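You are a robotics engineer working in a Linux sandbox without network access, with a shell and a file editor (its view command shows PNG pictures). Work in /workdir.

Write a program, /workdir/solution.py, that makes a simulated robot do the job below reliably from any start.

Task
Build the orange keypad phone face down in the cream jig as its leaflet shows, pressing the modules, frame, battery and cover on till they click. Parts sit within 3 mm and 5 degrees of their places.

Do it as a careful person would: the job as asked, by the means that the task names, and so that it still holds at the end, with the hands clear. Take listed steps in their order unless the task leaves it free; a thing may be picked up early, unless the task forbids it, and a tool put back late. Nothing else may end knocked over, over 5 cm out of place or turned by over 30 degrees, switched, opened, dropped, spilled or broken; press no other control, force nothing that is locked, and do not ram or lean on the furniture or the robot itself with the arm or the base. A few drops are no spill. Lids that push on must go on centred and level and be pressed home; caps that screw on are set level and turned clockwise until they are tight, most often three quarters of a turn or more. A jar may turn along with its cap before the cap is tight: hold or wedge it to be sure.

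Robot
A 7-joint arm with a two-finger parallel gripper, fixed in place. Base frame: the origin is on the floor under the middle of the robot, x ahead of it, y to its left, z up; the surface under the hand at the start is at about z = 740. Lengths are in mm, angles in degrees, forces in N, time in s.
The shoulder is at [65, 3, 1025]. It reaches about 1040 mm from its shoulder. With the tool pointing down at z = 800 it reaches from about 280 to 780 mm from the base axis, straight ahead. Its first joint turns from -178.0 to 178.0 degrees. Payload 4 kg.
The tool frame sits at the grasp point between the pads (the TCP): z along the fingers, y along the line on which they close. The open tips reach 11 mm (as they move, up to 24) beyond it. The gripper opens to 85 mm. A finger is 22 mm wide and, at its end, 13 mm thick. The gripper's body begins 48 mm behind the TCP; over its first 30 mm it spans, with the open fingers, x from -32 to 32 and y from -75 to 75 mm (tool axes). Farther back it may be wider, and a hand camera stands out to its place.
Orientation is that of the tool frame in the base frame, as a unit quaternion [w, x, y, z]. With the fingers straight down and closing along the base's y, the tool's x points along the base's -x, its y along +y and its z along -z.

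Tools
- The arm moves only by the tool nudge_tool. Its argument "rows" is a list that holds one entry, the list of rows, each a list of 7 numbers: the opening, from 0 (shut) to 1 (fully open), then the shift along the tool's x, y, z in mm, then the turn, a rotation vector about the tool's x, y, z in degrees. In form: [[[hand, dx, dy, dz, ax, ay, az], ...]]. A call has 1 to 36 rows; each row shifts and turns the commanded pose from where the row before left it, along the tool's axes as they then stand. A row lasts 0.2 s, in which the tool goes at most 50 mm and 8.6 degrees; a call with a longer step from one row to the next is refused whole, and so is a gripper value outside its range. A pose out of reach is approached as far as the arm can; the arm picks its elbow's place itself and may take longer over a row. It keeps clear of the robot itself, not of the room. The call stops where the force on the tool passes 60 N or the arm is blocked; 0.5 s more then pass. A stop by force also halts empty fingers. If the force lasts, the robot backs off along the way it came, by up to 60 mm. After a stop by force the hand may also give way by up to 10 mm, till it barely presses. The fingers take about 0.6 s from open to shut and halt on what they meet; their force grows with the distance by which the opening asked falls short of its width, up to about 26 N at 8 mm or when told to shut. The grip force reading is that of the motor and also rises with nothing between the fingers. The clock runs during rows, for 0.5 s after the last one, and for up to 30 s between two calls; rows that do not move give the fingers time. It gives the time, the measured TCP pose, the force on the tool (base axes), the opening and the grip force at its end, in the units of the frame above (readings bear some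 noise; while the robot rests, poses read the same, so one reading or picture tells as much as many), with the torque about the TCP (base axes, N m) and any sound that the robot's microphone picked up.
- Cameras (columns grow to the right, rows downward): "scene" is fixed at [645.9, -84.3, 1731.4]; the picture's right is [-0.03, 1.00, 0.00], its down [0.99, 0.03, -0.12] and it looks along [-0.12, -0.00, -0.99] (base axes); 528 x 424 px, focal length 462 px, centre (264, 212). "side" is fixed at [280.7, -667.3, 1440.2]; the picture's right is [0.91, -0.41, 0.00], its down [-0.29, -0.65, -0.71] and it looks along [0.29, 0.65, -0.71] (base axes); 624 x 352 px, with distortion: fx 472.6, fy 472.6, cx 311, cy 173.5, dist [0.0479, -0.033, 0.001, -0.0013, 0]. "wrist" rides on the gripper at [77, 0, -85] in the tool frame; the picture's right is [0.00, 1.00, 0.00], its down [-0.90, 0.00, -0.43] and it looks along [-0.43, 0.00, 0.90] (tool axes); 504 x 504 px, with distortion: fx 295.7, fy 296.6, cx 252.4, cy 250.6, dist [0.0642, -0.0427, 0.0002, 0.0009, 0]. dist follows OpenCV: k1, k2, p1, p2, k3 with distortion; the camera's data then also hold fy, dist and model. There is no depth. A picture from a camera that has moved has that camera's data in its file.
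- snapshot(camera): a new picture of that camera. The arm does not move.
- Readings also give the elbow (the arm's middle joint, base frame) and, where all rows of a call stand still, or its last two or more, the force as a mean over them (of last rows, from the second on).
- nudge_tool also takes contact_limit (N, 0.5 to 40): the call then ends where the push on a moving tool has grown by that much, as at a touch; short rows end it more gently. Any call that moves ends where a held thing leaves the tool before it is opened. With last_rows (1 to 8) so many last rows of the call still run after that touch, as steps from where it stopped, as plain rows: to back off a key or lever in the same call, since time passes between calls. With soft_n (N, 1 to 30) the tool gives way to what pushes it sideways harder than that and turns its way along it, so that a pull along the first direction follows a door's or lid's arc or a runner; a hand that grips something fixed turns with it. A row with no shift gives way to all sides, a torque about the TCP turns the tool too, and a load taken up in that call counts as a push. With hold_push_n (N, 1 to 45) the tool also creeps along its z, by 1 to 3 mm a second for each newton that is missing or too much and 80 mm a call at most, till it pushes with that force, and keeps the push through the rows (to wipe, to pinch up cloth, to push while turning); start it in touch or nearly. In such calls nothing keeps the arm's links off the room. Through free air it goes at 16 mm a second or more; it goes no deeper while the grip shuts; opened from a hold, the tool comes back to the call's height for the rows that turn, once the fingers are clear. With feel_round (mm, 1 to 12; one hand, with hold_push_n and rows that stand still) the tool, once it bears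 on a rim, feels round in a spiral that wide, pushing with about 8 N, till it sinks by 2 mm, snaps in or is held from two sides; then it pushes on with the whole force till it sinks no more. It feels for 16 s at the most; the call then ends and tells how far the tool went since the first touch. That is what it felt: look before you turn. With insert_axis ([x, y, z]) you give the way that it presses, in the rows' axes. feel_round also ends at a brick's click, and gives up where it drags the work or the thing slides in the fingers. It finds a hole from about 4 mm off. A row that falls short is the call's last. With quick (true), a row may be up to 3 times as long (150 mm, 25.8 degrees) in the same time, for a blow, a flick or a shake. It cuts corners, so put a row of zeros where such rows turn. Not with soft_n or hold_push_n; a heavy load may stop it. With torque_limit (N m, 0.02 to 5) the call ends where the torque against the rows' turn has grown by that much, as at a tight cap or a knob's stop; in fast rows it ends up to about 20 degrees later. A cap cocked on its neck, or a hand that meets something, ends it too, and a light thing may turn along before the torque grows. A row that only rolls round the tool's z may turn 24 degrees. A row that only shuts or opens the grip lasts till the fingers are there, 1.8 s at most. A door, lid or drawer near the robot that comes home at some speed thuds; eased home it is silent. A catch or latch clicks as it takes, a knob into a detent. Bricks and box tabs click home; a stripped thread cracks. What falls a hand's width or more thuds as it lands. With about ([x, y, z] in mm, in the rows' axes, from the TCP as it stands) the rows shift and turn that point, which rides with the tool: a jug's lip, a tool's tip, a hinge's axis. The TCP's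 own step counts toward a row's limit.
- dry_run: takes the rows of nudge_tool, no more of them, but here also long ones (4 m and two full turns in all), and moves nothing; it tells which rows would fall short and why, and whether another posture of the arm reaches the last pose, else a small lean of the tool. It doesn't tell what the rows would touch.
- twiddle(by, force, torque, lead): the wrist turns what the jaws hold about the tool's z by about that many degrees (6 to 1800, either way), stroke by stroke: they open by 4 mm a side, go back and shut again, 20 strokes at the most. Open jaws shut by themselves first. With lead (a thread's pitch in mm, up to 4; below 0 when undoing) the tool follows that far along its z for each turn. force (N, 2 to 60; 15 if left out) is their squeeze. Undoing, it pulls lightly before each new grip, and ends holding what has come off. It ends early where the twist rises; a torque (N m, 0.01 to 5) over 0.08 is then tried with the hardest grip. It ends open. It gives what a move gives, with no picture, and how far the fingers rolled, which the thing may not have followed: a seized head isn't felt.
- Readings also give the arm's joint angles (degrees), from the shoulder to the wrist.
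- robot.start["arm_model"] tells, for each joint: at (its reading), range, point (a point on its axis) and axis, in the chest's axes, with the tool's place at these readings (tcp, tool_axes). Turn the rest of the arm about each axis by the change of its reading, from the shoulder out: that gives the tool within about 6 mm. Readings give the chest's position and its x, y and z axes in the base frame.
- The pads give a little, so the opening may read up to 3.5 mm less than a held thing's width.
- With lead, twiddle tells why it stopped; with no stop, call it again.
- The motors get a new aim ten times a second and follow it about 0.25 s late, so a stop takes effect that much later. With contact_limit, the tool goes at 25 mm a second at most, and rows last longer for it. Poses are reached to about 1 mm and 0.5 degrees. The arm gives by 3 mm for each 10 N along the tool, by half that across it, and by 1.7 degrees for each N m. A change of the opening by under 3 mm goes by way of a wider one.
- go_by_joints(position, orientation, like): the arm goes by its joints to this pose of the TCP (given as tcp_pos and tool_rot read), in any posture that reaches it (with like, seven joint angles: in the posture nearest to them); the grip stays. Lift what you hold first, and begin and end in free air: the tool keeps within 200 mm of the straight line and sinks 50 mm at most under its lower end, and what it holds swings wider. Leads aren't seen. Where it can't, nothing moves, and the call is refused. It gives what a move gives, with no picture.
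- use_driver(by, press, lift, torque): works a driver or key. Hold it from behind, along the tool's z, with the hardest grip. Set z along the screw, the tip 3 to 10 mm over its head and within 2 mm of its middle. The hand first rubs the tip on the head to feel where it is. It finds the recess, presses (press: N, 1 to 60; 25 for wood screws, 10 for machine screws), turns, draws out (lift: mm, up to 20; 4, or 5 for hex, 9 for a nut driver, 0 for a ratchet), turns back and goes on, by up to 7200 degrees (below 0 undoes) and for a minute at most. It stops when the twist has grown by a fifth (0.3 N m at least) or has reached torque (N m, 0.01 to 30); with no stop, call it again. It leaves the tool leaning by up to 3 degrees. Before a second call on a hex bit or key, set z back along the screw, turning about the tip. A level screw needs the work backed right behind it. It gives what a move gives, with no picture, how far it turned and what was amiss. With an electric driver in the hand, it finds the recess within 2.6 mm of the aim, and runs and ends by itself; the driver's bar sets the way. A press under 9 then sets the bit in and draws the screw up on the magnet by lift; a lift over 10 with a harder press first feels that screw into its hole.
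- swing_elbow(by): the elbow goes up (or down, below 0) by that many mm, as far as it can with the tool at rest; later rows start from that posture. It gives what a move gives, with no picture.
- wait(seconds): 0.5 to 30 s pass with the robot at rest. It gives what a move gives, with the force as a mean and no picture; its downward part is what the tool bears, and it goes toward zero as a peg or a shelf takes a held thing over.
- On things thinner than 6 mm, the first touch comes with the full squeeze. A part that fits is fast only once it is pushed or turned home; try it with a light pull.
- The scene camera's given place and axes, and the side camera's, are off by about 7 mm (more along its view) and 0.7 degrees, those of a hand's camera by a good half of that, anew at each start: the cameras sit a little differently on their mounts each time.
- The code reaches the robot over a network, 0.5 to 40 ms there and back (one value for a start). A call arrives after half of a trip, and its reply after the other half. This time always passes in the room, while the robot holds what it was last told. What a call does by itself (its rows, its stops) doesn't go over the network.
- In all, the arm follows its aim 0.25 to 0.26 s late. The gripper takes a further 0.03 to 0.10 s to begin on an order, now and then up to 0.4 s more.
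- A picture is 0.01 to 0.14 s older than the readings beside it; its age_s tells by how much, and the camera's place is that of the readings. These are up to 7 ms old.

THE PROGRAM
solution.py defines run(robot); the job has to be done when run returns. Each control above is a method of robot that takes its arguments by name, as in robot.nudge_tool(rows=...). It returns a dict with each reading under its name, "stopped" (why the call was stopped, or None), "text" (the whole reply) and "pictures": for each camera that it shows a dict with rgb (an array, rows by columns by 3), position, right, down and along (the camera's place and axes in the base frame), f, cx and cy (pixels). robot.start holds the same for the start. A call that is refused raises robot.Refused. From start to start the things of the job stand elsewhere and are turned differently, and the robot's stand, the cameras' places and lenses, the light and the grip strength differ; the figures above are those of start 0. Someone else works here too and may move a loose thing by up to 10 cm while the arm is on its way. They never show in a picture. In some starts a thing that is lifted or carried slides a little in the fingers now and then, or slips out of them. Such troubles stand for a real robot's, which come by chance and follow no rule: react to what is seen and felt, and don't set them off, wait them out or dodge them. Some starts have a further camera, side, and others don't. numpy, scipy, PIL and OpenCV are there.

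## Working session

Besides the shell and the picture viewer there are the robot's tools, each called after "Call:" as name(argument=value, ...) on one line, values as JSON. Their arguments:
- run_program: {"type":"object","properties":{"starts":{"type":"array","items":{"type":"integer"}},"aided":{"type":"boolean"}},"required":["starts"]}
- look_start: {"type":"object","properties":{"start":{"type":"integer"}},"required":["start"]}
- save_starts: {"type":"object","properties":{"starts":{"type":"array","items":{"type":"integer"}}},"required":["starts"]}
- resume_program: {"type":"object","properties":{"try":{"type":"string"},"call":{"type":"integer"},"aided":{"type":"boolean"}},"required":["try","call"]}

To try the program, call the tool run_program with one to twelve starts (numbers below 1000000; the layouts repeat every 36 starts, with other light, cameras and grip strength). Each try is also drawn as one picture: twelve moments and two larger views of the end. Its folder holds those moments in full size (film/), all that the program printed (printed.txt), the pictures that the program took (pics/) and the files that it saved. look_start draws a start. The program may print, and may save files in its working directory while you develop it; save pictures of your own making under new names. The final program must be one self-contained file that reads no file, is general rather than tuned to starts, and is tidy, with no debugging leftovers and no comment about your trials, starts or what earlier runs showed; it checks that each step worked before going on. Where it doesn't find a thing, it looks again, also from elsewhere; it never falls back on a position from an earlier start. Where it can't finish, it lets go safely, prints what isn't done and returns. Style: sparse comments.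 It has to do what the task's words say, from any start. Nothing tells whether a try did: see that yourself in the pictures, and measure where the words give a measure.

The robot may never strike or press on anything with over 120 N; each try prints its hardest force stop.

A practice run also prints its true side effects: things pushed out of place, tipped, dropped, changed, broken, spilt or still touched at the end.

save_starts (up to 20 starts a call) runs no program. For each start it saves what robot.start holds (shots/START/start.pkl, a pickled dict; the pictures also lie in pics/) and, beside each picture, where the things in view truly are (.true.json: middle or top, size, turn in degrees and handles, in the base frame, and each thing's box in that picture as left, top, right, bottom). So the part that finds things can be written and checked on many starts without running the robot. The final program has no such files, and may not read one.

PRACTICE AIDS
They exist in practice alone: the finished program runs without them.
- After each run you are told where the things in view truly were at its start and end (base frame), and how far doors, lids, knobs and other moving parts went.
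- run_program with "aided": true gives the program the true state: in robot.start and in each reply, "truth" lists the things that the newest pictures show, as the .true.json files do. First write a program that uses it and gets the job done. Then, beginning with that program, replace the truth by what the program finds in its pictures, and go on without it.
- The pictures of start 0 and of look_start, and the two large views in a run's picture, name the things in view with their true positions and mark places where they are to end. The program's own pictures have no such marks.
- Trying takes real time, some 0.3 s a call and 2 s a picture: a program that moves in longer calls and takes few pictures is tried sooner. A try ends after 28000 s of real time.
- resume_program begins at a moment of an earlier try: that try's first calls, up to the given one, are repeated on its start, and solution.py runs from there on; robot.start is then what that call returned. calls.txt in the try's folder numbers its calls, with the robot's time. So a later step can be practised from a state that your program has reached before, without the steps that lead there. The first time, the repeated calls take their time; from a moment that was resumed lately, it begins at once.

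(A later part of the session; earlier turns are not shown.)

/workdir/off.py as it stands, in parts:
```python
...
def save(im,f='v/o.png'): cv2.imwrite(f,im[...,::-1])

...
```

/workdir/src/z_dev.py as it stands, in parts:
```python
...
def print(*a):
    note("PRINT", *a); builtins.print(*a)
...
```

```bash
cd /workdir && cat src/e_parts.py src/g_build.py
```

```text
# ---------------------------------------------------------------- how each part is handled

TRAY_HEIGHT, JIG_HEIGHT, NEST_HEIGHT = 5, 8, 12
FLOORS = (0, TRAY_HEIGHT, NEST_HEIGHT)
# Points on a finger, over the way that it closes: across it, outward from the part, and up from its tip.
FINGERTIP = np.array([(x, y, 0) for x in (-11, -5.5, 0, 5.5, 11) for y in (0, 5, 10)])
FINGER = np.vstack([FINGERTIP, [(x, y, z) for x in (-7, 0, 7) for y, z in ((11.7, 0), (15, 6), (22, 15), (32, 30))]])
PAD = np.array([(x, -2.5, z) for x in range(-9, 10, 3) for z in np.arange(0, 6, 0.2)])


def on_fingers(points, tool, width):
    """Places points given like FINGER on both fingers of a tool that closes on a width."""
    return np.array([apply(tool, (points + (0, width / 2, -tip_reach(width))) * (1, side, -1)) for side in (-1, 1)])


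class Grip:
    """The pads close across a width, with their tips at x, y, z of the part. A final grip serves to fit it."""

    def __init__(self, turn, x, y, z, width, lean, roll=0.0, final=False):
        self.tool = pose(x, y, z, rz=90 + turn) @ pose(rx=roll) @ pose(ry=-lean) @ pose(z=tip_reach(width)) @ DOWNWARD
        self.width, self.final, self.depth = width, final, math.inf
        self.label = (turn, *(round(float(v), 1) for v in (x, y, z, width, lean, roll)))  #D

    def bite(self, shape, top):
        """How far the fingers reach down over sides that end at top."""
        pads = on_fingers(PAD, self.tool, self.width)
        touching = (shape.distance(pads[..., :2]) < 0) & (pads[..., 2] < top)
        return float((touching * PAD[:, 2]).max(axis=1).min())

    @property
    def light(self):
        """A hard squeeze would spring off so thin an edge."""
        return self.depth < 2 and not self.final

    @property
    def openings(self):
        return [max(0.0, self.width + extra) for extra in ((3.3, 0.1, -3.1) if self.light else (2, -1.5, -5, -9))]

    def likeness(self, other):
        same_line = abs(self.tool[:3, 1] @ other.tool[:3, 1]) > 0.9 and gap(self.tool, other.tool) < 10
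        return same_line * (1 + np.allclose(self.tool[:3, :3], other.tool[:3, :3], atol=0.1))


class Part:
    """
    seat: its place in the phone. tips: the fingertips' height on it; the pads begin 2 mm above them.
    hover: the height over its seat at which it is still free. rim: the height over its seat at which the fingertips
    meet the phone. spot: a flat place to press on. spare: the part whose vacated nest serves for a change of grip.
    """

    def __init__(self, seat, tips, hover, rim, turn=0, offset=(0, 0), snaps=False, spot=None, spare=None):
        self.seat, self.tips, self.hover, self.rim = pose(*seat), tips, hover, rim
        self.turn, self.offset, self.snaps, self.spot, self.spare = turn, offset, snaps, spot, spare


PARTS = {
    "housing": Part((0, 0, 0), 0.6, 5.5, 0.0),
    "keypad": Part((0, -31.8, 0), 2.3, 4.5, 4.3, spot=(0, 0, 6.1)),
    "display": Part((0, 22.1, 2), 0.6, 4.0, 2.4, spot=(0, 0, 4.1)),
    "earpiece": Part((0, 54, 2), 0.8, 5.0, 4.3, turn=90, spot=(0, 0, 4.2), spare="keypad"),
    "board": Part((0, 0, 6.8), -1.2, 5.0, -2.3, spot=(0, -7, 1.8)),
    "speaker": Part((0, 26.6, 7.9), 2.2, 3.5, 1.6, snaps=True, spot=(0, 0, 6.8), spare="keypad"),
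    "buzzer": Part((0, -53.1, 7.8), 0.7, 3.5, 1.6, snaps=True, spot=(0, 0, 5.5), spare="keypad"),
    "camera": Part((-10.5, 50.1, 7.8), 1.9, 3.5, 1.6, offset=(0, 2), snaps=True, spot=(0, 0, 8.1), spare="keypad"),
    "lamp": Part((10.5, 50.1, 7.8), 2.8, 3.5, 1.6, turn=-55, offset=(3.3, 2.3), snaps=True, spot=(0, 0, 8.3),
                 spare="keypad"),
    "frame": Part((0, 0, 5), 6.0, 7.0, 0.0, snaps=True, spot=(0, 25, 12.2), spare="housing"),
    "battery": Part((0, -18.2, 10.5), 5.4, 8.0, 6.7, snaps=True, spot=(0, 0, 9.1)),
    "cover": Part((0, 0, 17.9), 0.8, 4.5, 0.0, snaps=True, spot=(0, 0, 3.8), spare="housing"),
}
# The two trays, with the places of some of their nests.
TRAYS = {
    Shape(5, 180, Face("grey", 0, 0, 5, 170, 272, wall=5)):
        {"keypad": pose(-40, -95, rz=3), "display": pose(40, -95, rz=-4), "battery": pose(40, -10, rz=4)},
    Shape(5, 180, Face("grey", 0, 0, 5, 180, 312, wall=5)):
        {"housing": pose(-45, -80), "board": pose(45, -80, rz=-2), "cover": pose(45, 80), "frame": pose(-45, 80)},
}
# What else the fingers can close on, where a part's two edges are out of reach: turn, x, y, width, foot and top.
HANDLES = {
    "housing": [(90, 0, -59.9, 8.2, -1.2, 1.9), (0, -23.4, -32, 9.3, -1.2, 1.9), (0, 23.4, -32, 9.3, -1.2, 1.9)],
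    "board": [(0, -5.5, 26.6, 39.5, 1.2, 2.6), (0, 5.5, 26.6, 39.5, 1.2, 2.6), (0, 0, 26.6, 28.4, 1.2, 2.6)],
    "frame": [(90, 0, -55.2, 17.5, 6, 12.2), (0, -24.2, -10, 7.5, 6, 12.2), (0, 24.2, -10, 7.5, 6, 12.2)],
}
# The two grips by which a part is turned over: x, y, the fingertips' height and the width.
ROLLING_HANDLES = {"frame": [(0, -63, 11.7, 2), (0, -55.2, 14.5, 17.5)], "battery": [(0, 0, 9.2, 55.3)] * 2}
JIG_WALLS = [Face("cream", 0, y, JIG_HEIGHT + 3.5, 64, 10.5) for y in (-63.3, 63.3)]
PEDESTALS = {name: Face("grey", 0, 0, 0, 0.72 * SHAPES[name].w, 0.72 * SHAPES[name].h) for name in PARTS}


def grip_places(name, shape):
    """Where the pads may close on a part, as (cost, turn, x, y, width, foot, top, final)."""
    part, upright = PARTS[name], shape is SHAPES[name]
    if shape.long:
        for y, turn in itertools.product((0, -20, 20, -38, 38, -54, 54), (0, 180)):
            final = upright and not turn and (not y or name in ("frame", "cover") and abs(y) < 40)
            yield abs(y) / 20 + turn / 180, turn, 0, y, shape.w, part.tips, shape.top, final
    else:
        if upright:
            yield 0, part.turn, *part.offset, shape.h if part.turn == 90 else shape.w, part.tips, shape.top, True
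        skews = (0, -15, 15) if shape.small and shape.period else (0,)
        for turn in range(-180, 180, 90 if shape.period else 30):
            width, length = (shape.h, shape.w) if turn % 180 else (shape.w, shape.h)
            if not shape.period:
                length = 6
            for share, skew in itertools.product((0, -0.3, 0.3, -0.55, 0.55, -0.8, 0.8), skews):
                x, y, _ = apply(pose(rz=turn + skew), (0, share * (length / 2 + 8), 0))
                cost = 1 + 3 * abs(share) + abs(skew) / 5
                yield cost, turn + skew, x, y, width, min(part.tips, 0.6), shape.top, False
    for (turn, *place), half_turn in itertools.product(HANDLES.get(name, ()) if upright else (), (0, -180)):
        yield 3 + 2 * (place[2] < 8 or name == "board" and not place[0]), turn + half_turn, *place, False


def grips_for(name, shape, T):
    """The ways to take a part that lies at T, as (cost, grip, top of what it closes on), the plainest first."""
    ways = []
    for cost, turn, x, y, width, foot, top, final in grip_places(name, shape):
        slope = np.degrees(np.arctan2(inv(T @ pose(rz=90 + turn))[:2, 2], T[2, 2])).round()
        leans = {0, -4, 4, -8, 8, -12, 12, -slope[0], *((-25, 25) if shape.small else ())}
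        rolls = {0, *np.clip(-slope[1] / [1, 2], -15, 15)}
        within = shape.long and width < shape.w
        if within and top - foot < 2:
            leans, rolls, within = {0}, {3 * np.sign(x * math.cos(math.radians(turn)))}, False
        for lean, roll in itertools.product(leans, rolls):
            rise = 11 * abs(lean) + (width / 2 + 10) * abs(roll) if within else -width / 2 * abs(roll)
            direct = final and not lean and not roll
            extra = 4 * (not direct) + min(abs(lean), 15) / 3 + abs(roll) / 6
            ways.append((cost + extra, top, turn, x, y, foot + math.radians(rise), width, lean, roll, direct))
    for cost, top, *way in sorted(ways, key=first):
        yield cost, Grip(*way), top


# ---------------------------------------------------------------- building the phone

class Builder(Bench):
    def trespass(self, tool, width):
        """A cost for a hand that is low over the ground beyond the trays, or very low anywhere."""
        hand = apply(tool, [(x, y * (49 + 0.35 * width), -44) for x in (-32, 32) for y in (-1, 1)] + [(95, 0, -70)])
        low = np.clip((self.table + SAFE_HEIGHT - 10 - hand[:, 2]) / 15, 0, 1)
        beyond = ((self.outside(hand) - KIT_MARGIN) * low).max()
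        return max(0.0, beyond) / 4 + 5 * max(0.0, self.table + 30 - hand[:, 2].min())

    def rest_for(self, name):
        """Where to put a part down for a change of grip. An upset part goes where there is room to turn it over."""
        if self.upset(name) and SHAPES[name].small:
            return self.nests["housing"] @ pose(rz=90)
        spare = "board" if self.upset(name) else PARTS[name].spare
        return pose(*self.nests[spare if spare in self.fitted else name][:3, 3], rz=yaw_of(self.nests[name]))

    def choose_grip(self, name, T, rest, failed=()):
        """The best grip, with its cost, to take a part from T to its seat or to rest, clear of what is beside it."""
        shape, best = self.showing[name], (np.inf, None)
        well_laid = self.on_nest(T) or not shape.small and not failed
        for cost, grip, top in grips_for(name, shape, T):
            if cost > best[0]:
                break
            fingers = on_fingers(FINGER, T @ grip.tool, grip.width)
            own, depths = apply(inv(T), fingers), self.floor_at(name, fingers) - fingers[..., 2]
            depths = np.where(shape.distance(own[..., :2]) < 1, np.minimum(depths, -own[..., 2]), depths)
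            lift = max(0.0, depths.max() + 0.3)
            grip.tool = inv(T) @ shifted(T @ grip.tool, dz=lift)
            if grip.final and not (self.phone is not None and lift < 0.2 and well_laid):
                grip.final, cost = False, cost + 4
            grip.depth = grip.bite(shape, top)
            cost += lift / 2 + 2 * max(0.0, 3.2 - grip.depth) ** 2 + 20 * (grip.depth < 0.3)
            cost += 3 * sum(map(grip.likeness, failed))
            if cost < best[0]:
                goal = self.phone @ PARTS[name].seat if grip.final else rest
                cost += strain(T @ grip.tool) + strain(goal @ grip.tool) + self.trespass(T @ grip.tool, grip.width)
                best = min(best, (cost, grip), key=first)
        return best

    def resting(self, name, T):
        """How a part would lie at the place and turn of T: with its middle as low as the ground allows."""
        grid, flat = self.showing[name].grid, pose(*T[:3, 3], rz=yaw_of(T))
        ground = self.floor_at(name, apply(flat, grid), -2.5) - T[2, 3]
        rise, *slopes = linprog((1, 0, 0), -np.c_[np.ones(len(grid)), grid[:, :2]], -ground, bounds=(None, None)).x
        across, along = np.degrees(np.arctan(slopes))
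        return flat @ pose(z=rise, rx=along, ry=-across)

    def drags(self, name):
        """The ways to drag a part, as (cost, tool, shift). Most of the cost is that of the grip afterwards."""
        T = self.where[name]
        body = apply(T, self.showing[name].grid)
        for turn in (0, 80, 90, 100, 180, 260, 270, 280):
            way = pose(rz=yaw_of(T) + turn)[:3, 0]
            spot = apply(T, PARTS[name].spot or (0, 0, 2)) + 8 * way
            heading = azimuth(spot) + wrap(yaw_of(T) - azimuth(spot), 90)
            tool = pose(*spot, rz=heading) @ pose(z=tip_reach(0)) @ DOWNWARD
            ahead = (body - T[:3, 3]) @ way
            front, short = body[ahead > 0.8 * ahead.max()], np.inf
            toll = 6 + 4 * sum(way @ other > 0.9 for other in self.dragged) + self.trespass(tool, 0)
            for distance in range(6, 110, 6):
                shift = distance * way
                front[:, 2] = np.minimum(front[:, 2], self.floor_at(name, body + shift - 6 * way).max())
                blocked = (self.floor_at(name, front + shift, -2.5) - front[:, 2]).max() > 1.5
                before, after = self.outside([T[:3, 3], T[:3, 3] + shift + BRINK * way])
                if blocked or after > before or overreach(tool) or overreach(shifted(tool, *shift)):
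                    break
                cost = self.choose_grip(name, self.resting(name, shifted(T, *shift)), self.rest_for(name))[0]
                yield toll + distance / 25 + (cost + max(cost, short)) / 2, tool, shift
                short = cost

    def drag(self, name, worth):
        """Drags a part that gives a poor hold to a better place, under the shut fingers, if that is worth it."""
        arm = self.arm
        cost, tool, shift = min(self.drags(name), key=first, default=(np.inf, None, None))
        note("  drag?", shift, round(cost, 1), round(worth, 1))  #D
        if cost > worth:
            return False
        self.handled.add(name)
        self.dragged.append(shift / np.linalg.norm(shift))
        arm.hand = 0.0
        self.travel(shifted(tool, dz=14))
        arm.push(3, calls=4)
        start = arm.pose
        arm.nudge(arm.steps(arm.aim, shifted(arm.aim, *1.1 * shift), pace=1), hold_push_n=3)
        self.where[name] = shifted(self.where[name], *(arm.pose - start)[:2, 3])
        note("  dragged", round(gap(arm.pose, start), 1), arm.force, arm.stopped)  #D
        arm.ease()
        arm.withdraw(20)
        return True

    def open_catches(self, name):
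        """How many catches do not hold yet, among the parts up to this one."""
        return sum(PARTS[other].snaps for other in (*self.fitted, name)) - self.arm.snaps + self.arm.pops

    def latched(self, name):
        return PARTS[name].snaps and self.open_catches(name) <= 0

    def holding(self):
        return self.arm.opening > max(self.grip.width - (1.9 if self.grip.light else 3.5), 0.4 * self.grip.width)

    def grope(self, target, grip):
        """Feels for the ground beside a part and shuts the fingers. On a thin edge they keep bearing on the ground."""
        arm = self.arm

        def sound(clearance):
            closing = (tip_reach(grip.width) - tip_reach(arm.opening)) * -target[2, 2]
            return arm.sound(max(0.0, arm.aim[2, 3] - target[2, 3]) + closing + 1, closing + clearance)

        arm.move(shifted(target, dz=5), pace=2.5, contact_limit=3)
        arm.settle(shifted(target, dz=5), (0.7, 0.7, 1.0))
        touched = sound(0.5)
        arm.set_opening(grip.openings[0])
        bearing = touched and sound(0.5 * (grip.depth > 2.5)) and grip.depth <= 2.5
        if bearing:
            arm.push(1.5, calls=1)
        arm.set_opening(*grip.openings[1:], bearing=bearing)

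    def pick(self, name, grip):
        arm, shape, T = self.arm, self.showing[name], self.where[name]
        self.misses.append(T)
        arm.hand = hand_for(grip.width + 11)
        approach = T @ grip.tool @ pose(z=-shape.height - 6)
        self.travel(approach)
        if arm.miss(approach) > 3:
            raise Mishap(f"the {name} is out of reach this way")
        seen, agree = fit([self.snapshot()], shape, T, (50, 50, 0, 0, 0, 0 if shape.small else 50), (4, 3, 2, 1.5))
        note("  before", S(inv(T) @ seen), round(agree, 2))  #D
        if agree < 0.4 or gap(seen, T) > 2:
            raise Mishap(f"the {name} is no longer where it was")
< truncated lines 264-276 >
...3, 3])  #D
        if not self.holding() or arm.opening > grip.width + 2:
            self.release()
            raise Mishap(f"the grip on the {name} missed")
        self.lift(name)
        self.misses, self.dragged = [], []

    def lift(self, name):
        arm, start = self.arm, self.arm.aim
        arm.move(shifted(start, dz=4), soft_n=30, pace=2)
        arm.move(shifted(start, dz=12), pace=8)
        if not self.holding():
            raise Mishap(f"the {name} slipped out")
        if not self.grip.final:
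            arm.nudge([STILL] * 12)
            note("  weigh", arm.force)  #D
            if arm.force[2] < (-0.4 if SHAPES[name].small else -1):
                arm.move(start, pace=2, soft_n=30)
                self.release()
                raise Mishap(f"the fingers caught more than the {name}")

    def release(self):
        """Opens the fingers a little, where they are, and draws them off."""
        arm, name, width = self.arm, self.held, max(self.arm.opening, self.grip.width)
        if self.holding():
            self.where[name] = arm.pose @ self.hold
        arm.set_opening(*(width + extra for extra in (-2.5, 1, 4.5)[self.grip.light:]))
        self.held = None
        arm.withdraw(self.showing[name].height + 6)

    def set_down(self, goal):
        arm, over = self.arm, goal @ inv(self.hold) @ pose(z=-4)
        lowest = on_fingers(FINGER, over, self.grip.width)[..., 2].min()
        over = shifted(over, dz=max(0.0, self.table + NEST_HEIGHT + 2.5 - lowest))
        self.travel(shifted(over, dz=6))
        arm.nudge(arm.steps(arm.aim, over, pace=2.5), contact_limit=3)
        if arm.stopped and not self.holding():
            raise Mishap(f"the {self.held} slipped out")
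        arm.push(2.5, calls=5)
        note("  down", S(inv(goal) @ self.arm.pose @ self.hold), self.arm.opening)  #D
        arm.ease()
        self.release()

    def let_go(self):
        """Frees the hand after a mishap."""
        for _ in range(3):
            try:
                if self.held and self.latched(self.held):
                    self.release()
                if self.held and not self.holding():
                    start, end = self.where[self.held], self.arm.pose @ self.hold
                    midway = end + (start - end) * min(0.7, 70 / (gap(start, end) + 1))
                    self.where[self.held] = pose(*midway[:2, 3], self.table + NEST_HEIGHT / 2, rz=yaw_of(start))
                    self.held = None
                self.arm.withdraw(12)
                if self.held:
                    self.set_down(self.rest_for(self.held))
                return
            except Mishap as why:
                print(why)
        if self.held:
            self.arm.push(2.5, calls=8)
            self.release()

    def check_hold(self, name):
        """Measures how the part sits between the pads. A poor match that two fresh grips don't cure is let pass."""
        shape, view = SHAPES[name], self.snapshot()
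        expected = view.tool @ self.hold
        T, agree = fit([view], shape, expected, (50, 50, 0, 0, 0, 0 if shape.small else 50))
        poor = agree < (0.35 if shape.small else 0.55)
        note("  hold", S(inv(expected) @ T), round(agree, 2), self.arm.opening)  #D
        if not shape.small:
            tipped, more = fit([view], shape, T, (50, 50, 20, 20, 0, 50))
            off = inv(T) @ tipped
            poor |= more > agree + 0.12 and (tilt_of(off) > 2.5 or abs(off[2, 3]) > 1.3)
            note("  hold free", S(off), round(more, 2))  #D
        self.poor_holds = (self.poor_holds + 1) % 3 if poor else 0
        if self.poor_holds or gap(T, expected) > (1.5 if shape.small else 2.5) or not self.holding():
            raise Mishap(f"the {name} has slid in the fingers")
        if agree > 0.65:
            self.hold = inv(view.tool) @ T

    def insert(self, name):
        arm, part = self.arm, PARTS[name]
        seat = self.phone @ part.seat
        self.travel(shifted(seat @ inv(self.hold), dz=part.hover + 7))
        self.check_hold(name)
        for dx, dy in ((0, -0.3), (0, 0.4), (0, -1), (0.7, -0.3), (-0.7, -0.3), (0, 1.1), (0, -1.7)):
            over = seat @ pose(dx, dy, part.hover) @ inv(self.hold)
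            arm.move(over, pace=4)
            arm.settle(over, (0.3, 0.3, 1.0))
            note("  hover", S(inv(seat) @ arm.pose @ self.hold))  #D
            arm.push(3)
            note("  push3", S(inv(seat) @ arm.pose @ self.hold), arm.force)  #D
            arm.push(6)
            note("  push6", S(inv(seat) @ arm.pose @ self.hold), arm.force, self.open_catches(name))  #D
            to_go = min((inv(seat) @ arm.pose @ self.hold)[2, 3], arm.tips - seat[2, 3] - part.rim)
            home = self.latched(name) or to_go < 0.5
            arm.ease()
            if not (self.holding() or self.latched(name)):
                raise Mishap(f"the {name} slipped out")
            if home:
                self.release()
                return
            arm.move(arm.aim @ pose(z=-3), soft_n=30, pace=2)
        raise Mishap(f"the {name} does not go in")

    def press(self, name, forces):
        """Presses on a part with shut fingers, no harder than it takes to snap. Tells how high it then stands."""
        arm, snaps = self.arm, self.arm.snaps
        spot = self.phone @ PARTS[name].seat @ pose(*PARTS[name].spot, rz=90)
        arm.hand = 0.0
        self.travel(spot @ pose(z=tip_reach(0) + 5) @ DOWNWARD)
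        for force in forces:
            arm.push(force)
            height = arm.tips - spot[2, 3]
            note("  press", force, round(height, 2), arm.force, arm.snaps - snaps, name)  #D
            if arm.snaps > snaps:
                break
        arm.ease()
        arm.withdraw(10)
        return height

    def inspect(self, name):
        """Looks whether a part lies on its seat, and brings the phone's pose up to date."""
        view = self.look(SHAPES["housing"], self.phone @ pose(z=PARTS[name].seat[2, 3]))
        seat = self.phone @ PARTS[name].seat
        T, agree = refit(view, SHAPES[name], seat)
        turned = abs(wrap(yaw_of(T) - yaw_of(seat)))
        note("  inspect", S(inv(seat) @ T), round(agree, 2), round(colour_match(view, SHAPES[name], T), 2))  #D
        if agree < 0.4 or gap(T, seat) > 2 or turned > (6 if SHAPES[name].small else 2.5):
            return False
        self.where[name] = T
        order = self.fitted + [name]
        base = [other for other in order if SHAPES[other].long][-1]
        expected = shifted(self.phone @ PARTS[base].seat, *(T - seat)[:2, 3] * (1 if base == name else 0.5))
        T, agree = refit(view, SHAPES[base], expected, self.hidden_by(order[order.index(base) + 1:]))
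        note("  base", base, S(inv(self.phone @ PARTS[base].seat) @ T), round(agree, 2))  #D
        if agree > 0.5:
            self.phone = T @ inv(PARTS[base].seat)
        return True

    def secure(self, name):
        """Makes sure that a part which has been let go on its seat is home, and that no catch has come undone."""
        part, arm = PARTS[name], self.arm
        seen = self.inspect(name)
        if not part.snaps:
            return seen and (not part.spot or self.press(name, (4,)) < 0.6 and self.inspect(name))
        for _ in range(8):
            if self.latched(name) or not seen:
                break
            snaps = arm.snaps
            if self.press(name, (4, 8, 14, 22, 30)) > -0.45 and arm.snaps == snaps:
                break
            for other in self.exposed(name):
                if arm.snaps == snaps:
                    self.press(other, (4, 8))
            if arm.snaps == snaps:
                print(f"the {name} is pressed right down, but a catch was not heard to take")
                arm.snaps += self.open_catches(name)
            seen = self.inspect(name)
        return self.latched(name)

    def exposed(self, name):
        """The earlier parts with catches that the fingers can still reach."""
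        if name in ("frame", "cover"):
            return []
        return ["frame"] if name == "battery" else [other for other in reversed(self.fitted) if PARTS[other].snaps]

    def roll(self, name, handle, goals):
        """Tips a part a quarter turn, from the side and to the goal that suit the arm best."""
        def cost(pair):
            tools = [T @ pair[0].tool for T in (self.where[name], pair[1])]
            return sum(strain(tool) + 10 * max(0.0, tilt_of(tool @ DOWNWARD) - 55) for tool in tools)

        grip, goal = min(itertools.product([Grip(turn, *handle, lean=48) for turn in (-90, 90)], goals), key=cost)
        note("  roll", grip.label, round(cost((grip, goal)), 1))  #D
        self.pick(name, grip)
        self.set_down(goal)

    def turn_over(self, name, ground, *places):
        """Stands an upturned part on its long side on level ground, and takes it on from there with a new grip."""
        shape, handles = self.showing[name], ROLLING_HANDLES[name]
        on_edge = [ground @ pose(z=shape.w / 2, ry=turn) @ pose(z=-shape.top / 2) for turn in (-90, 90)]
        self.roll(name, handles[0], on_edge)
        self.where[name] = self.where[name] @ pose(z=shape.top, rx=180)
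        if shape is UNDERSIDE:
            self.showing[name] = SHAPES[name]
        self.roll(name, handles[1], [place @ pose(rz=turn) for place in (*places, ground) for turn in (180, 0)])

    def tip_over(self, name):
        """Turns an upset module onto its next face. It is held by the pads' corners, with the hand leaning far over."""
        shape, rest, T = self.showing[name], self.rest_for(name), self.where[name]
        turned = wrap(yaw_of(T) - yaw_of(rest), shape.period) if shape.period else 0
        self.where[name] = pose(*T[:3, 3], rz=yaw_of(rest) + turned)
        self.pick(name, Grip(0, 0, 8, 9.9, shape.w, 60))
        self.set_down(rest @ pose(0, -3, shape.height / 2, rx=-80) @ pose(z=-shape.height / 2))
        self.where[name] = rest

    def on_rest(self, name):
        shape, rest, T = self.showing[name], self.rest_for(name), self.where[name]
        return gap(T, rest) < 14 and (not shape.period or abs(wrap(yaw_of(T) - yaw_of(rest), shape.period)) < 25)

    def tidy_frame(self):
        """A frame that lies about goes on its own nest, right side up, before the work begins."""
        failed, nest = [], self.nests["frame"]
        jig = pose(*self.where["jig"][:2, 3], self.table + JIG_HEIGHT + 3.5, rz=yaw_of(nest))
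        for _ in range(10):
            try:
                T = self.locate("frame")
                if gap(T, nest) > 12 or abs(wrap(yaw_of(T) - yaw_of(nest))) > 10:
                    rests = (nest, jig) if gap(T, jig) > 130 else (nest,)
                    ways = [(*self.choose_grip("frame", T, rest, failed), rest) for rest in rests]
                    _, grip, rest = min(ways, key=lambda way: way[0] + 8 * (way[2] is jig))
                    failed.append(grip)
                    self.pick("frame", grip)
                    self.set_down(rest)
                    failed.pop()
                elif self.upset("frame"):
                    self.turn_over("frame", self.locate("jig") @ pose(z=JIG_HEIGHT), nest)
                else:
                    return
            except Mishap as why:
                print(why)
                self.let_go()
        raise Unfinished("the frame could not be moved out of the way")

    def find_seat(self):
        """Measures the jig by sight, and its height by touch."""
        arm, jig = self.arm, self.locate("jig")
        view = self.snapshot()

        def darkness(y):
            lines = [[(x, y + dy, JIG_HEIGHT) for x in range(-28, 29)] for dy in (0, 6.5 * np.sign(y))]
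            label, margin = view.sample(view.project(apply(jig, lines))).mean(axis=(1, 2))
            return 1 - label / margin

        note("  label", round(darkness(-77.5), 2), round(darkness(77.5), 2))  #D
        if darkness(77.5) > darkness(-77.5):
            self.where["jig"] = jig = jig @ pose(rz=180)
        arm.hand = 0.0
        self.travel(jig @ pose(z=JIG_HEIGHT + tip_reach(0) + 8, rz=90) @ DOWNWARD)
        if not arm.push(3, calls=4):
            raise Unfinished("the jig was not felt where it was seen")
        dz = arm.tips + 0.1 - self.table - JIG_HEIGHT
        note("  touch", round(dz, 2))  #D
        arm.withdraw(10)
        self.correct_height(dz)
        self.table += dz
        self.phone = self.where["jig"] @ pose(z=JIG_HEIGHT)

    def fit_part(self, name):
        failed = []
        for _ in range(20):
            try:
                if self.latched(name) and self.secure(name):
                    return
                T = self.locate(name)
                if self.upset(name) and self.on_rest(name):
                    if SHAPES[name].small:
                        self.tip_over(name)
                    else:
                        self.turn_over(name, self.rest_for(name))
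                    continue
                if not self.upset(name) and gap(T, self.phone @ PARTS[name].seat) < 2 and self.secure(name):
                    return
                if failed or name not in self.handled and gap(T, self.nests[name]) > 5:
                    self.follow_trays(name)
                    self.where[name] = T
                cost, grip = self.choose_grip(name, T, self.rest_for(name), failed)
                note("  grip", grip.label, grip.final, "cost", round(cost, 1), "bite", round(grip.depth, 1))  #D
                worth = cost + 2 * len(failed)
                if not SHAPES[name].small and worth > 10 and self.drag(name, worth):
                    failed.clear()
                    continue
                failed.append(grip)
                self.pick(name, grip)
                failed.clear()
                if not grip.final:
                    self.set_down(self.rest_for(name))
                    continue
                self.insert(name)
                if self.secure(name):
                    return
                print(f"the {name} is not home yet")
            except Mishap as why:
                print(why)
                self.let_go()
        raise Unfinished(f"the {name} could not be fitted")

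    def build(self):
        self.arm.face_forward()
        self.take_stock()
        self.tidy_frame()
        self.find_seat()
        for name in PARTS:
            note("==", name)  #D
            self.fit_part(name)
            self.fitted.append(name)

    def stand_clear(self):
        if self.held:
            self.let_go()
        self.arm.move(raised(self.arm.aim, self.table + 150))


def run(robot):
    builder = Builder(robot)
    try:
        builder.build()
    except (Mishap, Unfinished, robot.Refused) as why:
        print(f"Stopped: {why}. Not fitted: {', '.join(name for name in PARTS if name not in builder.fitted)}.")
    else:
        print("The phone is built.")
    try:
        builder.stand_clear()
    except (Mishap, robot.Refused) as why:
        print(f"The hand could not be raised: {why}")
```

```bash
cd /workdir && python -c "
from PIL import Image
n=['379','390','393','396','400','414','436','468']
W=Image.new('RGB',(504*4,504*2))
for i,k in enumerate(n):
    W.paste(Image.open(f'runs/046_start220/pics/{k}_wrist.png').convert('RGB'),(504*(i%4),504*(i//4)))
W.save('/tmp/m220.png')"; sed -n 345,400p runs/046_start220/calls.txt | tr '\n' ';'
```

```text
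345 583.4 s nudge_tool;346 584.5 s nudge_tool;347 585.9 s nudge_tool;348 589.0 s nudge_tool;349 590.0 s wait;350 590.0 s snapshot;351 593.1 s nudge_tool;352 594.1 s wait;353 594.1 s snapshot;354 596.8 s nudge_tool;355 597.8 s wait;356 597.8 s snapshot;357 606.2 s nudge_tool;358 607.2 s wait;359 607.2 s snapshot;360 609.0 s nudge_tool;361 610.3 s nudge_tool;362 611.6 s nudge_tool;363 612.9 s nudge_tool;364 614.0 s nudge_tool;365 615.2 s nudge_tool;366 616.3 s nudge_tool;367 617.0 s nudge_tool;368 619.4 s nudge_tool;369 620.5 s nudge_tool;370 621.8 s nudge_tool;371 626.4 s nudge_tool;372 627.4 s wait;373 627.4 s snapshot;374 628.8 s nudge_tool;375 630.1 s nudge_tool;376 631.2 s nudge_tool;377 632.4 s nudge_tool;378 633.5 s nudge_tool;379 634.6 s nudge_tool;380 635.8 s nudge_tool;381 636.9 s nudge_tool;382 638.0 s nudge_tool;383 638.7 s nudge_tool;384 640.5 s nudge_tool;385 642.2 s nudge_tool;386 643.9 s nudge_tool;387 646.4 s nudge_tool;388 647.2 s nudge_tool;389 648.9 s nudge_tool;390 650.0 s nudge_tool;391 651.4 s nudge_tool;392 654.5 s nudge_tool;393 655.5 s wait;394 655.5 s snapshot;395 658.9 s nudge_tool;396 659.9 s wait;397 659.9 s snapshot;398 662.7 s nudge_tool;399 663.7 s wait;400 663.8 s snapshot;
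```

View /tmp/m220.png

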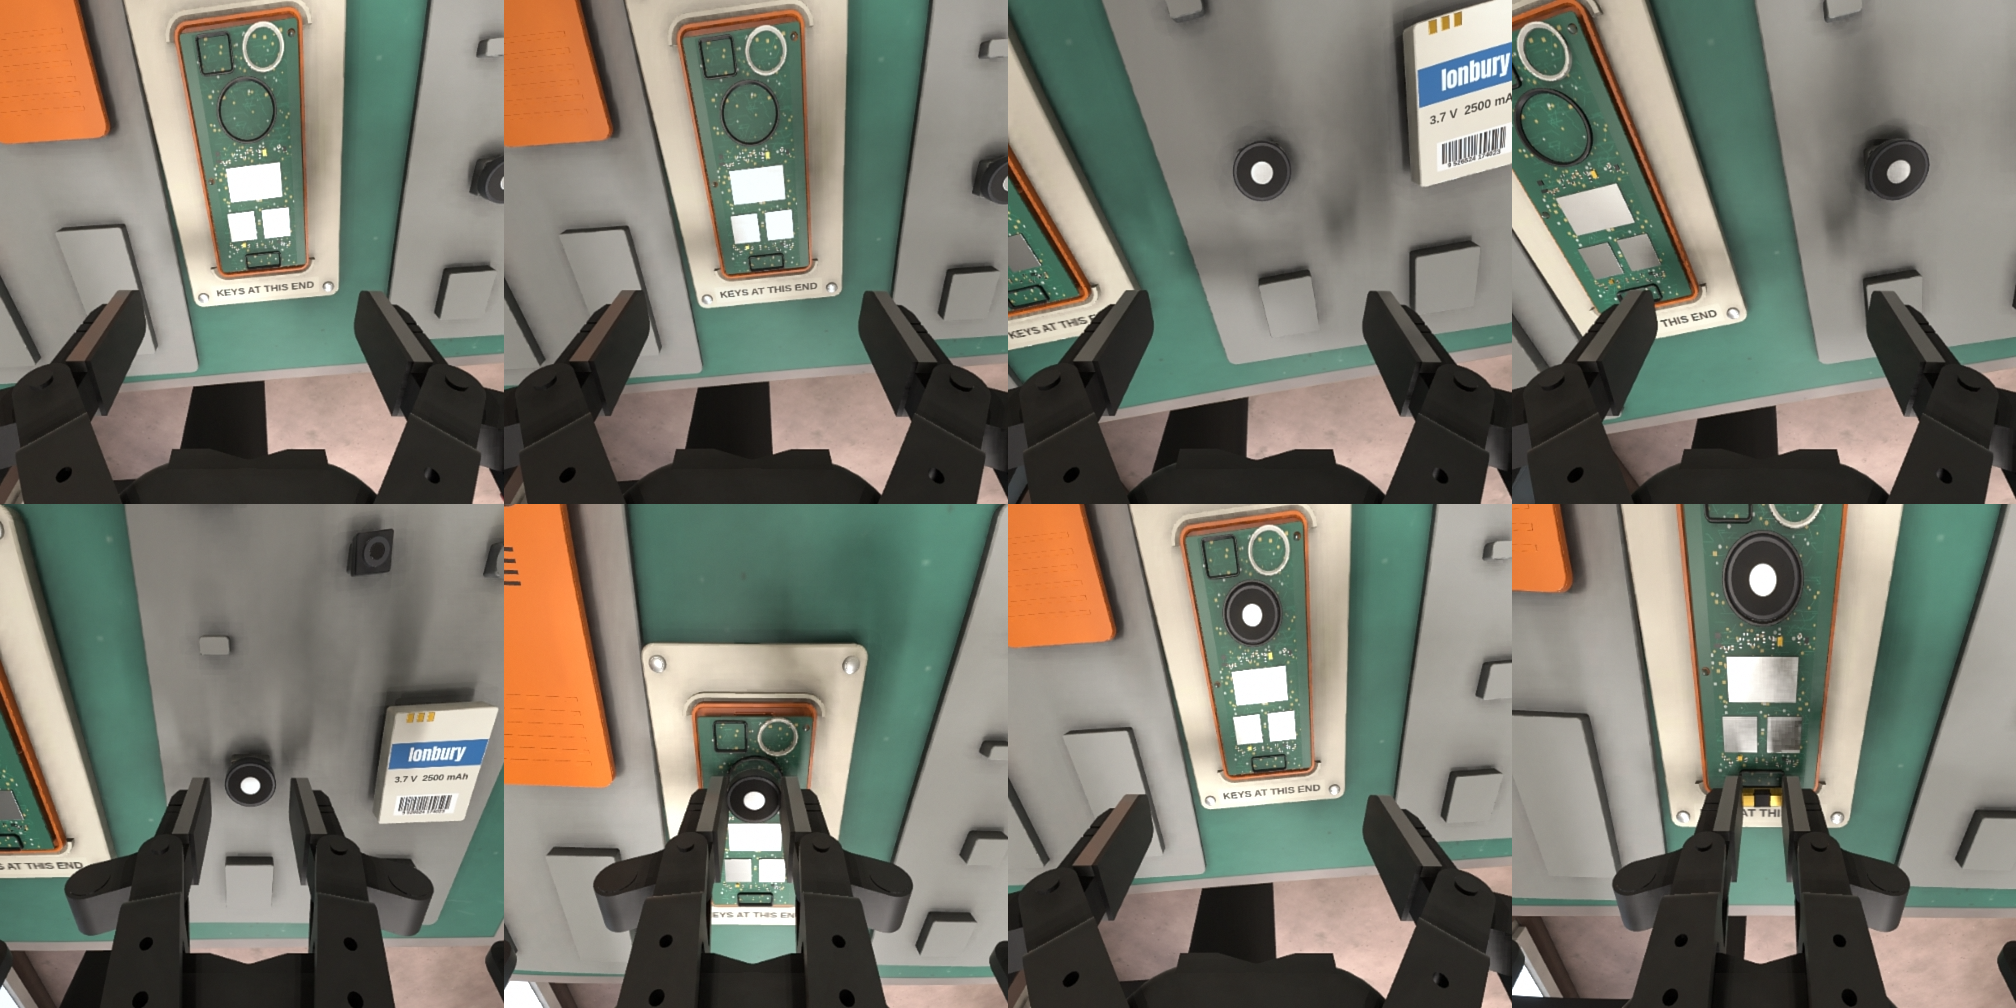

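```bash
cd /workdir && python -c "
import json,numpy as np
for k in ['393','396','400','414']:
    d=json.load(open(f'runs/046_start220/pics/{k}_wrist.json'))
    r=np.array(d['right']); print(k, np.round(d['position'],1), round(np.degrees(np.arctan2(r[1],r[0])),1))
"; cat src/f_job.py
```

```text
393 [ 573.  -250.3  880.5] -103.6
396 [ 585.3 -197.9  880.7] -103.6
400 [ 622.1 -246.2  874.7] -91.0
414 [ 668.9 -116.3  877.3] -90.0


# ---------------------------------------------------------------- finding things

LANDMARKS = ("keypad", "display", "battery")
SURVEY = [(520, 40, 5), (520, 310, 5), (680, 310, 12), (680, 40, 12), (680, -230, 12), (520, -230, 5)]
SURVEY_SHIFTS = [(0, 0), (-50, -70), (-30, 70)]
CARRY_HEIGHT, SAFE_HEIGHT, KIT_MARGIN, BRINK = 36, 100, 23, 38


class Bench:
    """Knows where the things are, and moves the hand about to look at them."""

    def __init__(self, robot):
        self.robot, self.arm, self.mount = robot, Arm(robot), Mount()
        self.table, self.tray = 740.0, np.eye(4)
        self.where, self.nests, self.trays = {}, {}, {}
        self.showing, self.handled, self.fitted = dict(SHAPES), set(), []
        self.first_views, self.misses, self.dragged, self.poor_holds = [], [], [], 0
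        self.held = self.grip = self.hold = self.phone = None

    def upset(self, name):
        return self.showing[name] is not SHAPES[name]

    def floor_at(self, name, points, margin=1.5):
        """The height of what lies under or over points, the named thing apart. Things count as larger by margin."""
        solids = [(shape.faces[0], T) for shape, T in self.trays.items()]
        solids += [(PEDESTALS[other], T) for other, T in self.nests.items()]
        solids += [(self.showing[other].faces[0], T) for other, T in self.where.items() if other != name]
        solids += [(wall, self.where["jig"]) for wall in JIG_WALLS if "jig" in self.where and name != "jig"]
        floor = np.full(points.shape[:-1], self.table)
        for face, T in solids:
            own = apply(inv(T), points)
            distance = face.distance(own[..., :2])
            top = face.z - 2.5 * (distance < -3.5) * (face is SHAPES["housing"].faces[0])
            floor = np.maximum(floor, (distance < margin) * (points[..., 2] + (top - own[..., 2]) / max(T[2, 2], 0.5)))
        return floor

    def buried(self, name, shape, T):
        """Whether a small part would lie inside something else, whose own features must have passed for it."""
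        inside = apply(T, (0, 0, min(3, shape.height / 2)))
        return shape.small and self.floor_at(name, inside, -0.5) > inside[2] + 0.5

    def familiar(self, name, shape, T):
        """From 0 to 1: how dark a place was before a dark module could have got there."""
        if shape.faces[0].colour != "dark" or name not in self.handled or gap(T, self.nests[name]) < 10:
            return 0.0
        return max(colour_match(view, shape, T) for view in self.first_views)

    def outside(self, points):
        """How far each point lies outside the ground that the kit takes up."""
        kit = [p for shape, T in self.trays.items() for p in apply(T, shape.corners)]
        kit = kit or apply(self.tray, [(x, y, 0) for x in (-105, 105) for y in (-105, 105)])
        hull = cv2.convexHull(np.float32(kit)[:, :2].copy())
        return np.array([max(0.0, -cv2.pointPolygonTest(hull, (x, y), True)) for x, y, _ in points])

    def clear_height(self, tool):
        """The TCP's height at which the fingers and their load clear what stands on the table."""
        reach = tip_reach(85 * self.arm.hand)
        points = np.array([(x, y * (43 * self.arm.hand + 13), reach) for x in (-11, 11) for y in (-1, 1)])
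        if self.held:
            points = np.vstack([points, apply(self.hold, self.showing[self.held].corners)])
        points = apply(tool, points)
        height = CARRY_HEIGHT if self.outside(points).max() < KIT_MARGIN else SAFE_HEIGHT
        level = max([self.table + height] + [apply(T, self.showing[name].corners)[:, 2].max() + 8
                                             for name, T in self.where.items() if name != self.held])
        return tool[2, 3] + level - points[:, 2].min()

    def travel(self, target):
        ends = self.arm.aim, target
        level = max(self.clear_height(between(*ends, share)) for share in np.linspace(0, 1, 9))
        self.arm.move(*[raised(tool, level) for tool in ends], target, pace=25 if self.held else 35)
        if 2.5 < self.arm.miss(target) < 20:
            self.arm.aim = self.arm.pose.copy()
            self.arm.move(target)

    def snapshot(self):
        self.arm.read(self.robot.wait(seconds=0.5))
        reply = self.robot.snapshot(camera="wrist")
        self.arm.listen(reply)
        note_picture(self, reply)  #D
        return View(reply["pictures"]["wrist"], self.arm.pose[:3, 3], self.arm.opening, self.mount)

    def view_from(self, tool):
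        self.arm.hand = 1.0
        self.travel(raised(tool, self.clear_height(tool)))
        return self.snapshot()

    def look(self, shape, T, aside=0.0, height=None, ahead=0.22):
        point = apply(T, (0, 0, shape.top))
        point[2] = max(point[2], self.table + 14)
        height = height or max(125, 1.15 * shape.h + 5)
        return self.view_from(vantage(point, height, azimuth(point) / 2, ahead * height, aside))

    def survey(self, dx, dy):
        return [self.view_from(pose(x + dx, y + dy, self.table + 330, ry=-pitch) @ DOWNWARD @ pose(*-CAMERA[:3, 3]))
                for x, y, pitch in SURVEY]

    def stance(self, name, loose):
        """The height at which to seek a thing's foot, and the freedom to give its pose in a single view."""
        if name == "jig":
            return self.table, LEVEL
        if loose:
            return self.table + NEST_HEIGHT / 2, LEVEL if SHAPES[name].small else FREE
        return self.table + NEST_HEIGHT, LEVEL

    def candidates(self, name, views, loose=False, near=None, least=0.05):
        """Where views may show a thing, the likeliest first. Matches on other things, or far off, count for less."""
        found, shapes = [], [SHAPES[name], *(UPSET[name] if loose and SHAPES[name].small else ())]
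        for view, shape in itertools.product(views, shapes):
            count = 6 if loose and shape.small else 2
            for merit, T in sightings(view, shape, *self.stance(name, loose), yaw_of(self.tray), count=count):
                if merit < 0.13 or not -12 < T[2, 3] - self.table < 35 or tilt_of(T) > 40:
                    continue
                if any(SHAPES[other].distance(apply(inv(place), T[:3, 3])[:2]) < (0 if shape.small else 4)
                       for other, place in {**self.nests, **self.where}.items() if other not in (name, "jig")):
                    merit *= 0.6
                merit *= 1 - 0.7 * self.familiar(name, shape, T)
                if near is not None:
                    merit /= 1 + (gap(T, near) / 200) ** 4
                if self.trays:
                    merit /= 1 + (self.outside([T[:3, 3]])[0] / 110) ** 4
                found.append((merit, T))
        found.sort(key=first, reverse=True)
        distinct = [item for i, item in enumerate(found) if all(gap(item[1], T) > 15 for _, T in found[:i])]
        note("  cand", name, [(round(m, 2), S(T)) for m, T in distinct[:2]])  #D
        return [T for merit, T in distinct[:4] if merit > least]

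    def guesses(self, name):
        """Places to look for a thing: where it last was, then what ever wider searches turn up."""
        shape, last = SHAPES[name], self.where.get(name)
        if last is not None:
            yield last
            self.follow_trays(name)
            if gap(self.where[name], last) > 5:
                last = self.where[name]
                yield last
            views = [self.look(shape, last, aside, 230, ahead) for aside, ahead in ((-60, 0.25), (60, 0.25), (0, 0.6))]
            yield from self.candidates(name, views, True, last)
        for shift in reversed(SURVEY_SHIFTS):
            yield from self.candidates(name, self.survey(*shift), True)

    def measure(self, name, guess):
        """From two close views: the shape that a thing shows, and its pose. None if it isn't there."""
        upright, views, found, results = SHAPES[name], [], [], []
        shapes, slack = [upright, *UPSET.get(name, ())], self.stance(name, True)[1]
        for aside in (0, -55 if guess[1, 3] > 0 else 55):
            views.append(self.look(upright, guess, aside))
            found += [(merit / (1 + (gap(T, guess) / (upright.h + 10)) ** 2), shape, views[-1], T) for shape in shapes
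                      for merit, T in sightings(views[-1], shape, guess[2, 3], slack, yaw_of(self.tray), guess[:3, 3])
                      if merit > 0.13]
            if not found:
                return None
            guess = max(found, key=first)[-1]
        floors = [self.table + height for height in ((0,) if name == "jig" else FLOORS)]
        for shape in shapes:
            sighted = [(view, T) for _, seen, view, T in found
                       if gap(T, guess) < upright.h / 2 + 6 and (seen is shape or not upright.small)]
            if not sighted:
                continue
            T, agree = stereo_fit(views, shape, sighted, LEVEL if name == "jig" else FREE, floors)
            colour = max(colour_match(view, shape, T) for view in views)
            marks = marks_shown(views, shape, T) if shape is upright and not shape.long else 0
            note("  measured", name, shapes.index(shape), S(T), round(agree, 2), round(colour, 2), round(marks, 2), self.buried(name, shape, T))  #D
            sure = agree > {SHAPES["frame"]: 0.66, UNDERSIDE: 0.6}.get(shape, 0.5) and colour > 0.3
            if sure and T[2, 3] < self.table + 40 and tilt_of(T) < 45 and not self.buried(name, shape, T):
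                results.append((agree * colour * (1 + marks), shape, T))
        return max(results, key=first)[1:] if results else None

    def doubt(self, name, shape, T):
        """Shadows can pass for upset modules: doubts one never touched, missed before, or denied by a third view."""
        if shape is SHAPES[name] or not shape.small:
            return 0.0
        doubt = (name not in self.handled) + sum(gap(T, place) < 12 for place in self.misses) / 2
        if shape.faces[0].colour == "dark" and doubt < 1:
            view = self.look(shape, T, 55 if T[1, 3] > 0 else -55, ahead=-0.1)
            seen, agree = fit([view], shape, T, LEVEL, (3, 2, 1.5))
            note("  third", round(gap(seen, T), 1), round(agree, 2), round(colour_match(view, shape, seen), 2))  #D
            doubt += gap(seen, T) > 2.5 or agree * colour_match(view, shape, seen) < 0.28
        return doubt

    def locate(self, name):
        found = []
        for guess in self.guesses(name):
            result = all(gap(guess, T) > 8 for *_, T in found) and self.measure(name, guess)
            if result:
                found.append((self.doubt(name, *result), *result))
                if found[-1][0] < 1:
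                    break
        if not found:
            raise Unfinished(f"the {name} is nowhere to be seen")
        _, self.showing[name], T = min(found, key=first)
        self.where[name] = T
        if name in self.nests and gap(T, self.nests[name]) < 5 and self.on_nest(T) and name not in self.handled:
            self.nests[name] = T
        note("  located", name, self.upset(name), S(T))  #D
        return T

    def follow_trays(self, name):
        """The trays slide easily: finds those near a part anew, and with them what they carry."""
        for shape, old in list(self.trays.items()):
            def beyond(T):
                return shape.distance(apply(inv(old), T[:3, 3])[:2])

            if beyond(self.where[name]) > SHAPES[name].h / 2 + 20:
                continue
            view = self.look(shape, old, height=300, ahead=0.35)
            seeds = [old] + [T for _, T in sightings(view, shape, self.table, LEVEL, yaw_of(old), old[:3, 3], 1)]
            fits = [fit([view], shape, T) for T in seeds]
            new, agree = max(fits, key=lambda item: item[1] - 0.003 * gap(item[0], old))
            note("  tray moved", S(inv(old) @ new), round(agree, 2))  #D
            if agree > 0.5:
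                for poses in (self.where, self.nests):
                    poses.update({other: new @ inv(old) @ T for other, T in poses.items() if beyond(T) < 0})
                self.trays[shape] = new

    def on_nest(self, T):
        return abs(T[2, 3] - self.table - NEST_HEIGHT) < 0.5 and tilt_of(T) < 1

    def correct_height(self, dz):
        """The camera, and so all that it has seen, is higher by dz than was thought."""
        self.mount.place = pose(z=-dz) @ self.mount.place
        for poses in (self.where, self.nests, self.trays):
            poses.update({name: shifted(T, dz=dz) for name, T in poses.items()})

    def calibrate(self):
        """Works out where the camera sits by viewing the same parts with the hand turned different ways."""
        point, heading = self.tray[:3, 3], yaw_of(self.tray) + 90
        views = [self.view_from(vantage(point, height, heading + turn, ahead))
                 for height, turn, ahead in ((160, -80, 35), (160, 80, 35), (140, 0, 10), (230, 0, 140))]
        poses, edges = self.where, []
        for name, guess in poses.items():
            for view in views:
                for merit, T in sightings(view, SHAPES[name], guess[2, 3], FREE, centre=guess[:3, 3], count=1):
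                    if merit > 0.3:
                        edges.append((name, Edges(view, SHAPES[name], T, 2)))
        if len({e.view for _, e in edges}) < len(views):
            return None
        for softness in (50, 15, 4, 2):
            poses = adjust(self.mount, poses, edges, softness)
        for reach in (3, 2, 1.5):
            edges = [(name, Edges(e.view, SHAPES[name], poses[name], reach)) for name, e in edges]
            poses = adjust(self.mount, poses, edges, 0.6 * reach)
        agree = np.concatenate([(np.abs(e.misfit(poses[name])) < 0.8) & (e.weight > 0) for name, e in edges]).mean()
        self.where.update(poses)
        self.correct_height(self.table + NEST_HEIGHT - np.median([poses[name][2, 3] for name in dict(edges)]))
        note("calibrated", (inv(CAMERA) @ self.mount.place)[:3, 3], turn_of(inv(CAMERA) @ self.mount.place), round(agree, 2), len(edges), [S(self.where[n]) for n in poses], "swell", round(self.mount.swell, 2))  #D
        return views if agree > 0.6 else None

    def find_trays(self, views):
        """Measures the trays under the parts that have been found, and adds the nests that are empty."""
        self.nests = {name: pose(*T[:2, 3], self.table + NEST_HEIGHT, rz=yaw_of(T)) for name, T in self.where.items()}
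        for shape, places in TRAYS.items():
            seeds = [shifted(self.nests[name], dz=-NEST_HEIGHT) @ inv(place)
                     for name, place in places.items() if name in self.nests]
            fits = [fit(views, shape, seed) for seed in seeds]
            T, _ = max(fits, key=lambda item: item[1] - 0.01 * min(gap(item[0], seed) for seed in seeds))
            note("tray", [(S(T), round(a, 2)) for T, a in fits], [S(T) for T in seeds])  #D
            self.trays[shape] = T
            for name, place in places.items():
                self.nests.setdefault(name, shifted(T @ place, dz=NEST_HEIGHT))

    def take_stock(self):
        for shift in SURVEY_SHIFTS:
            self.mount = Mount()
            self.where, views = {}, self.survey(*shift)
            self.where = {name: T for name in LANDMARKS for T in self.candidates(name, views)[:1]}
            if len(self.where) > 1:
                mean = np.mean(list(self.where.values()), axis=0)
                self.tray = pose(*mean[:3, 3], rz=yaw_of(mean))
                closer = self.calibrate()
                if closer:
                    break
        else:
            raise Unfinished("the tray of modules is nowhere to be seen")
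        self.first_views = views = views + closer[-1:]
        for name in sorted(set(PARTS) - {"frame", *self.where}, key=lambda name: (-SHAPES[name].h, name)):
            near = self.tray @ pose(y=80) if SHAPES[name].small else None
            found = self.candidates(name, views, near=near, least=0.21)
            self.where[name] = found[0] if found else self.locate(name)
        self.find_trays(views)
        for name, near in (("jig", (self.nests["speaker"] + self.nests["board"]) / 2), ("frame", None)):
            found = self.candidates(name, views, True, near, least=0.3)
            self.where[name] = found[0] if found else self.locate(name)
        note("stock", {n: S(T) for n, T in self.where.items()})  #D

    def hidden_by(self, names):
        def covered(points, view):
            hidden = np.zeros(len(points), bool)
            for name in names:
                own, eye = apply(inv(self.where[name]), points), apply(inv(self.where[name]), view.camera[:3, 3])
                for z in (0, SHAPES[name].top):
                    share = np.clip((z - own[:, 2:]) / (eye[2] - own[:, 2:]), 0, 1)
                    hidden |= SHAPES[name].distance((own + share * (eye - own))[:, :2]) < 0.8
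            return hidden
        return covered
```

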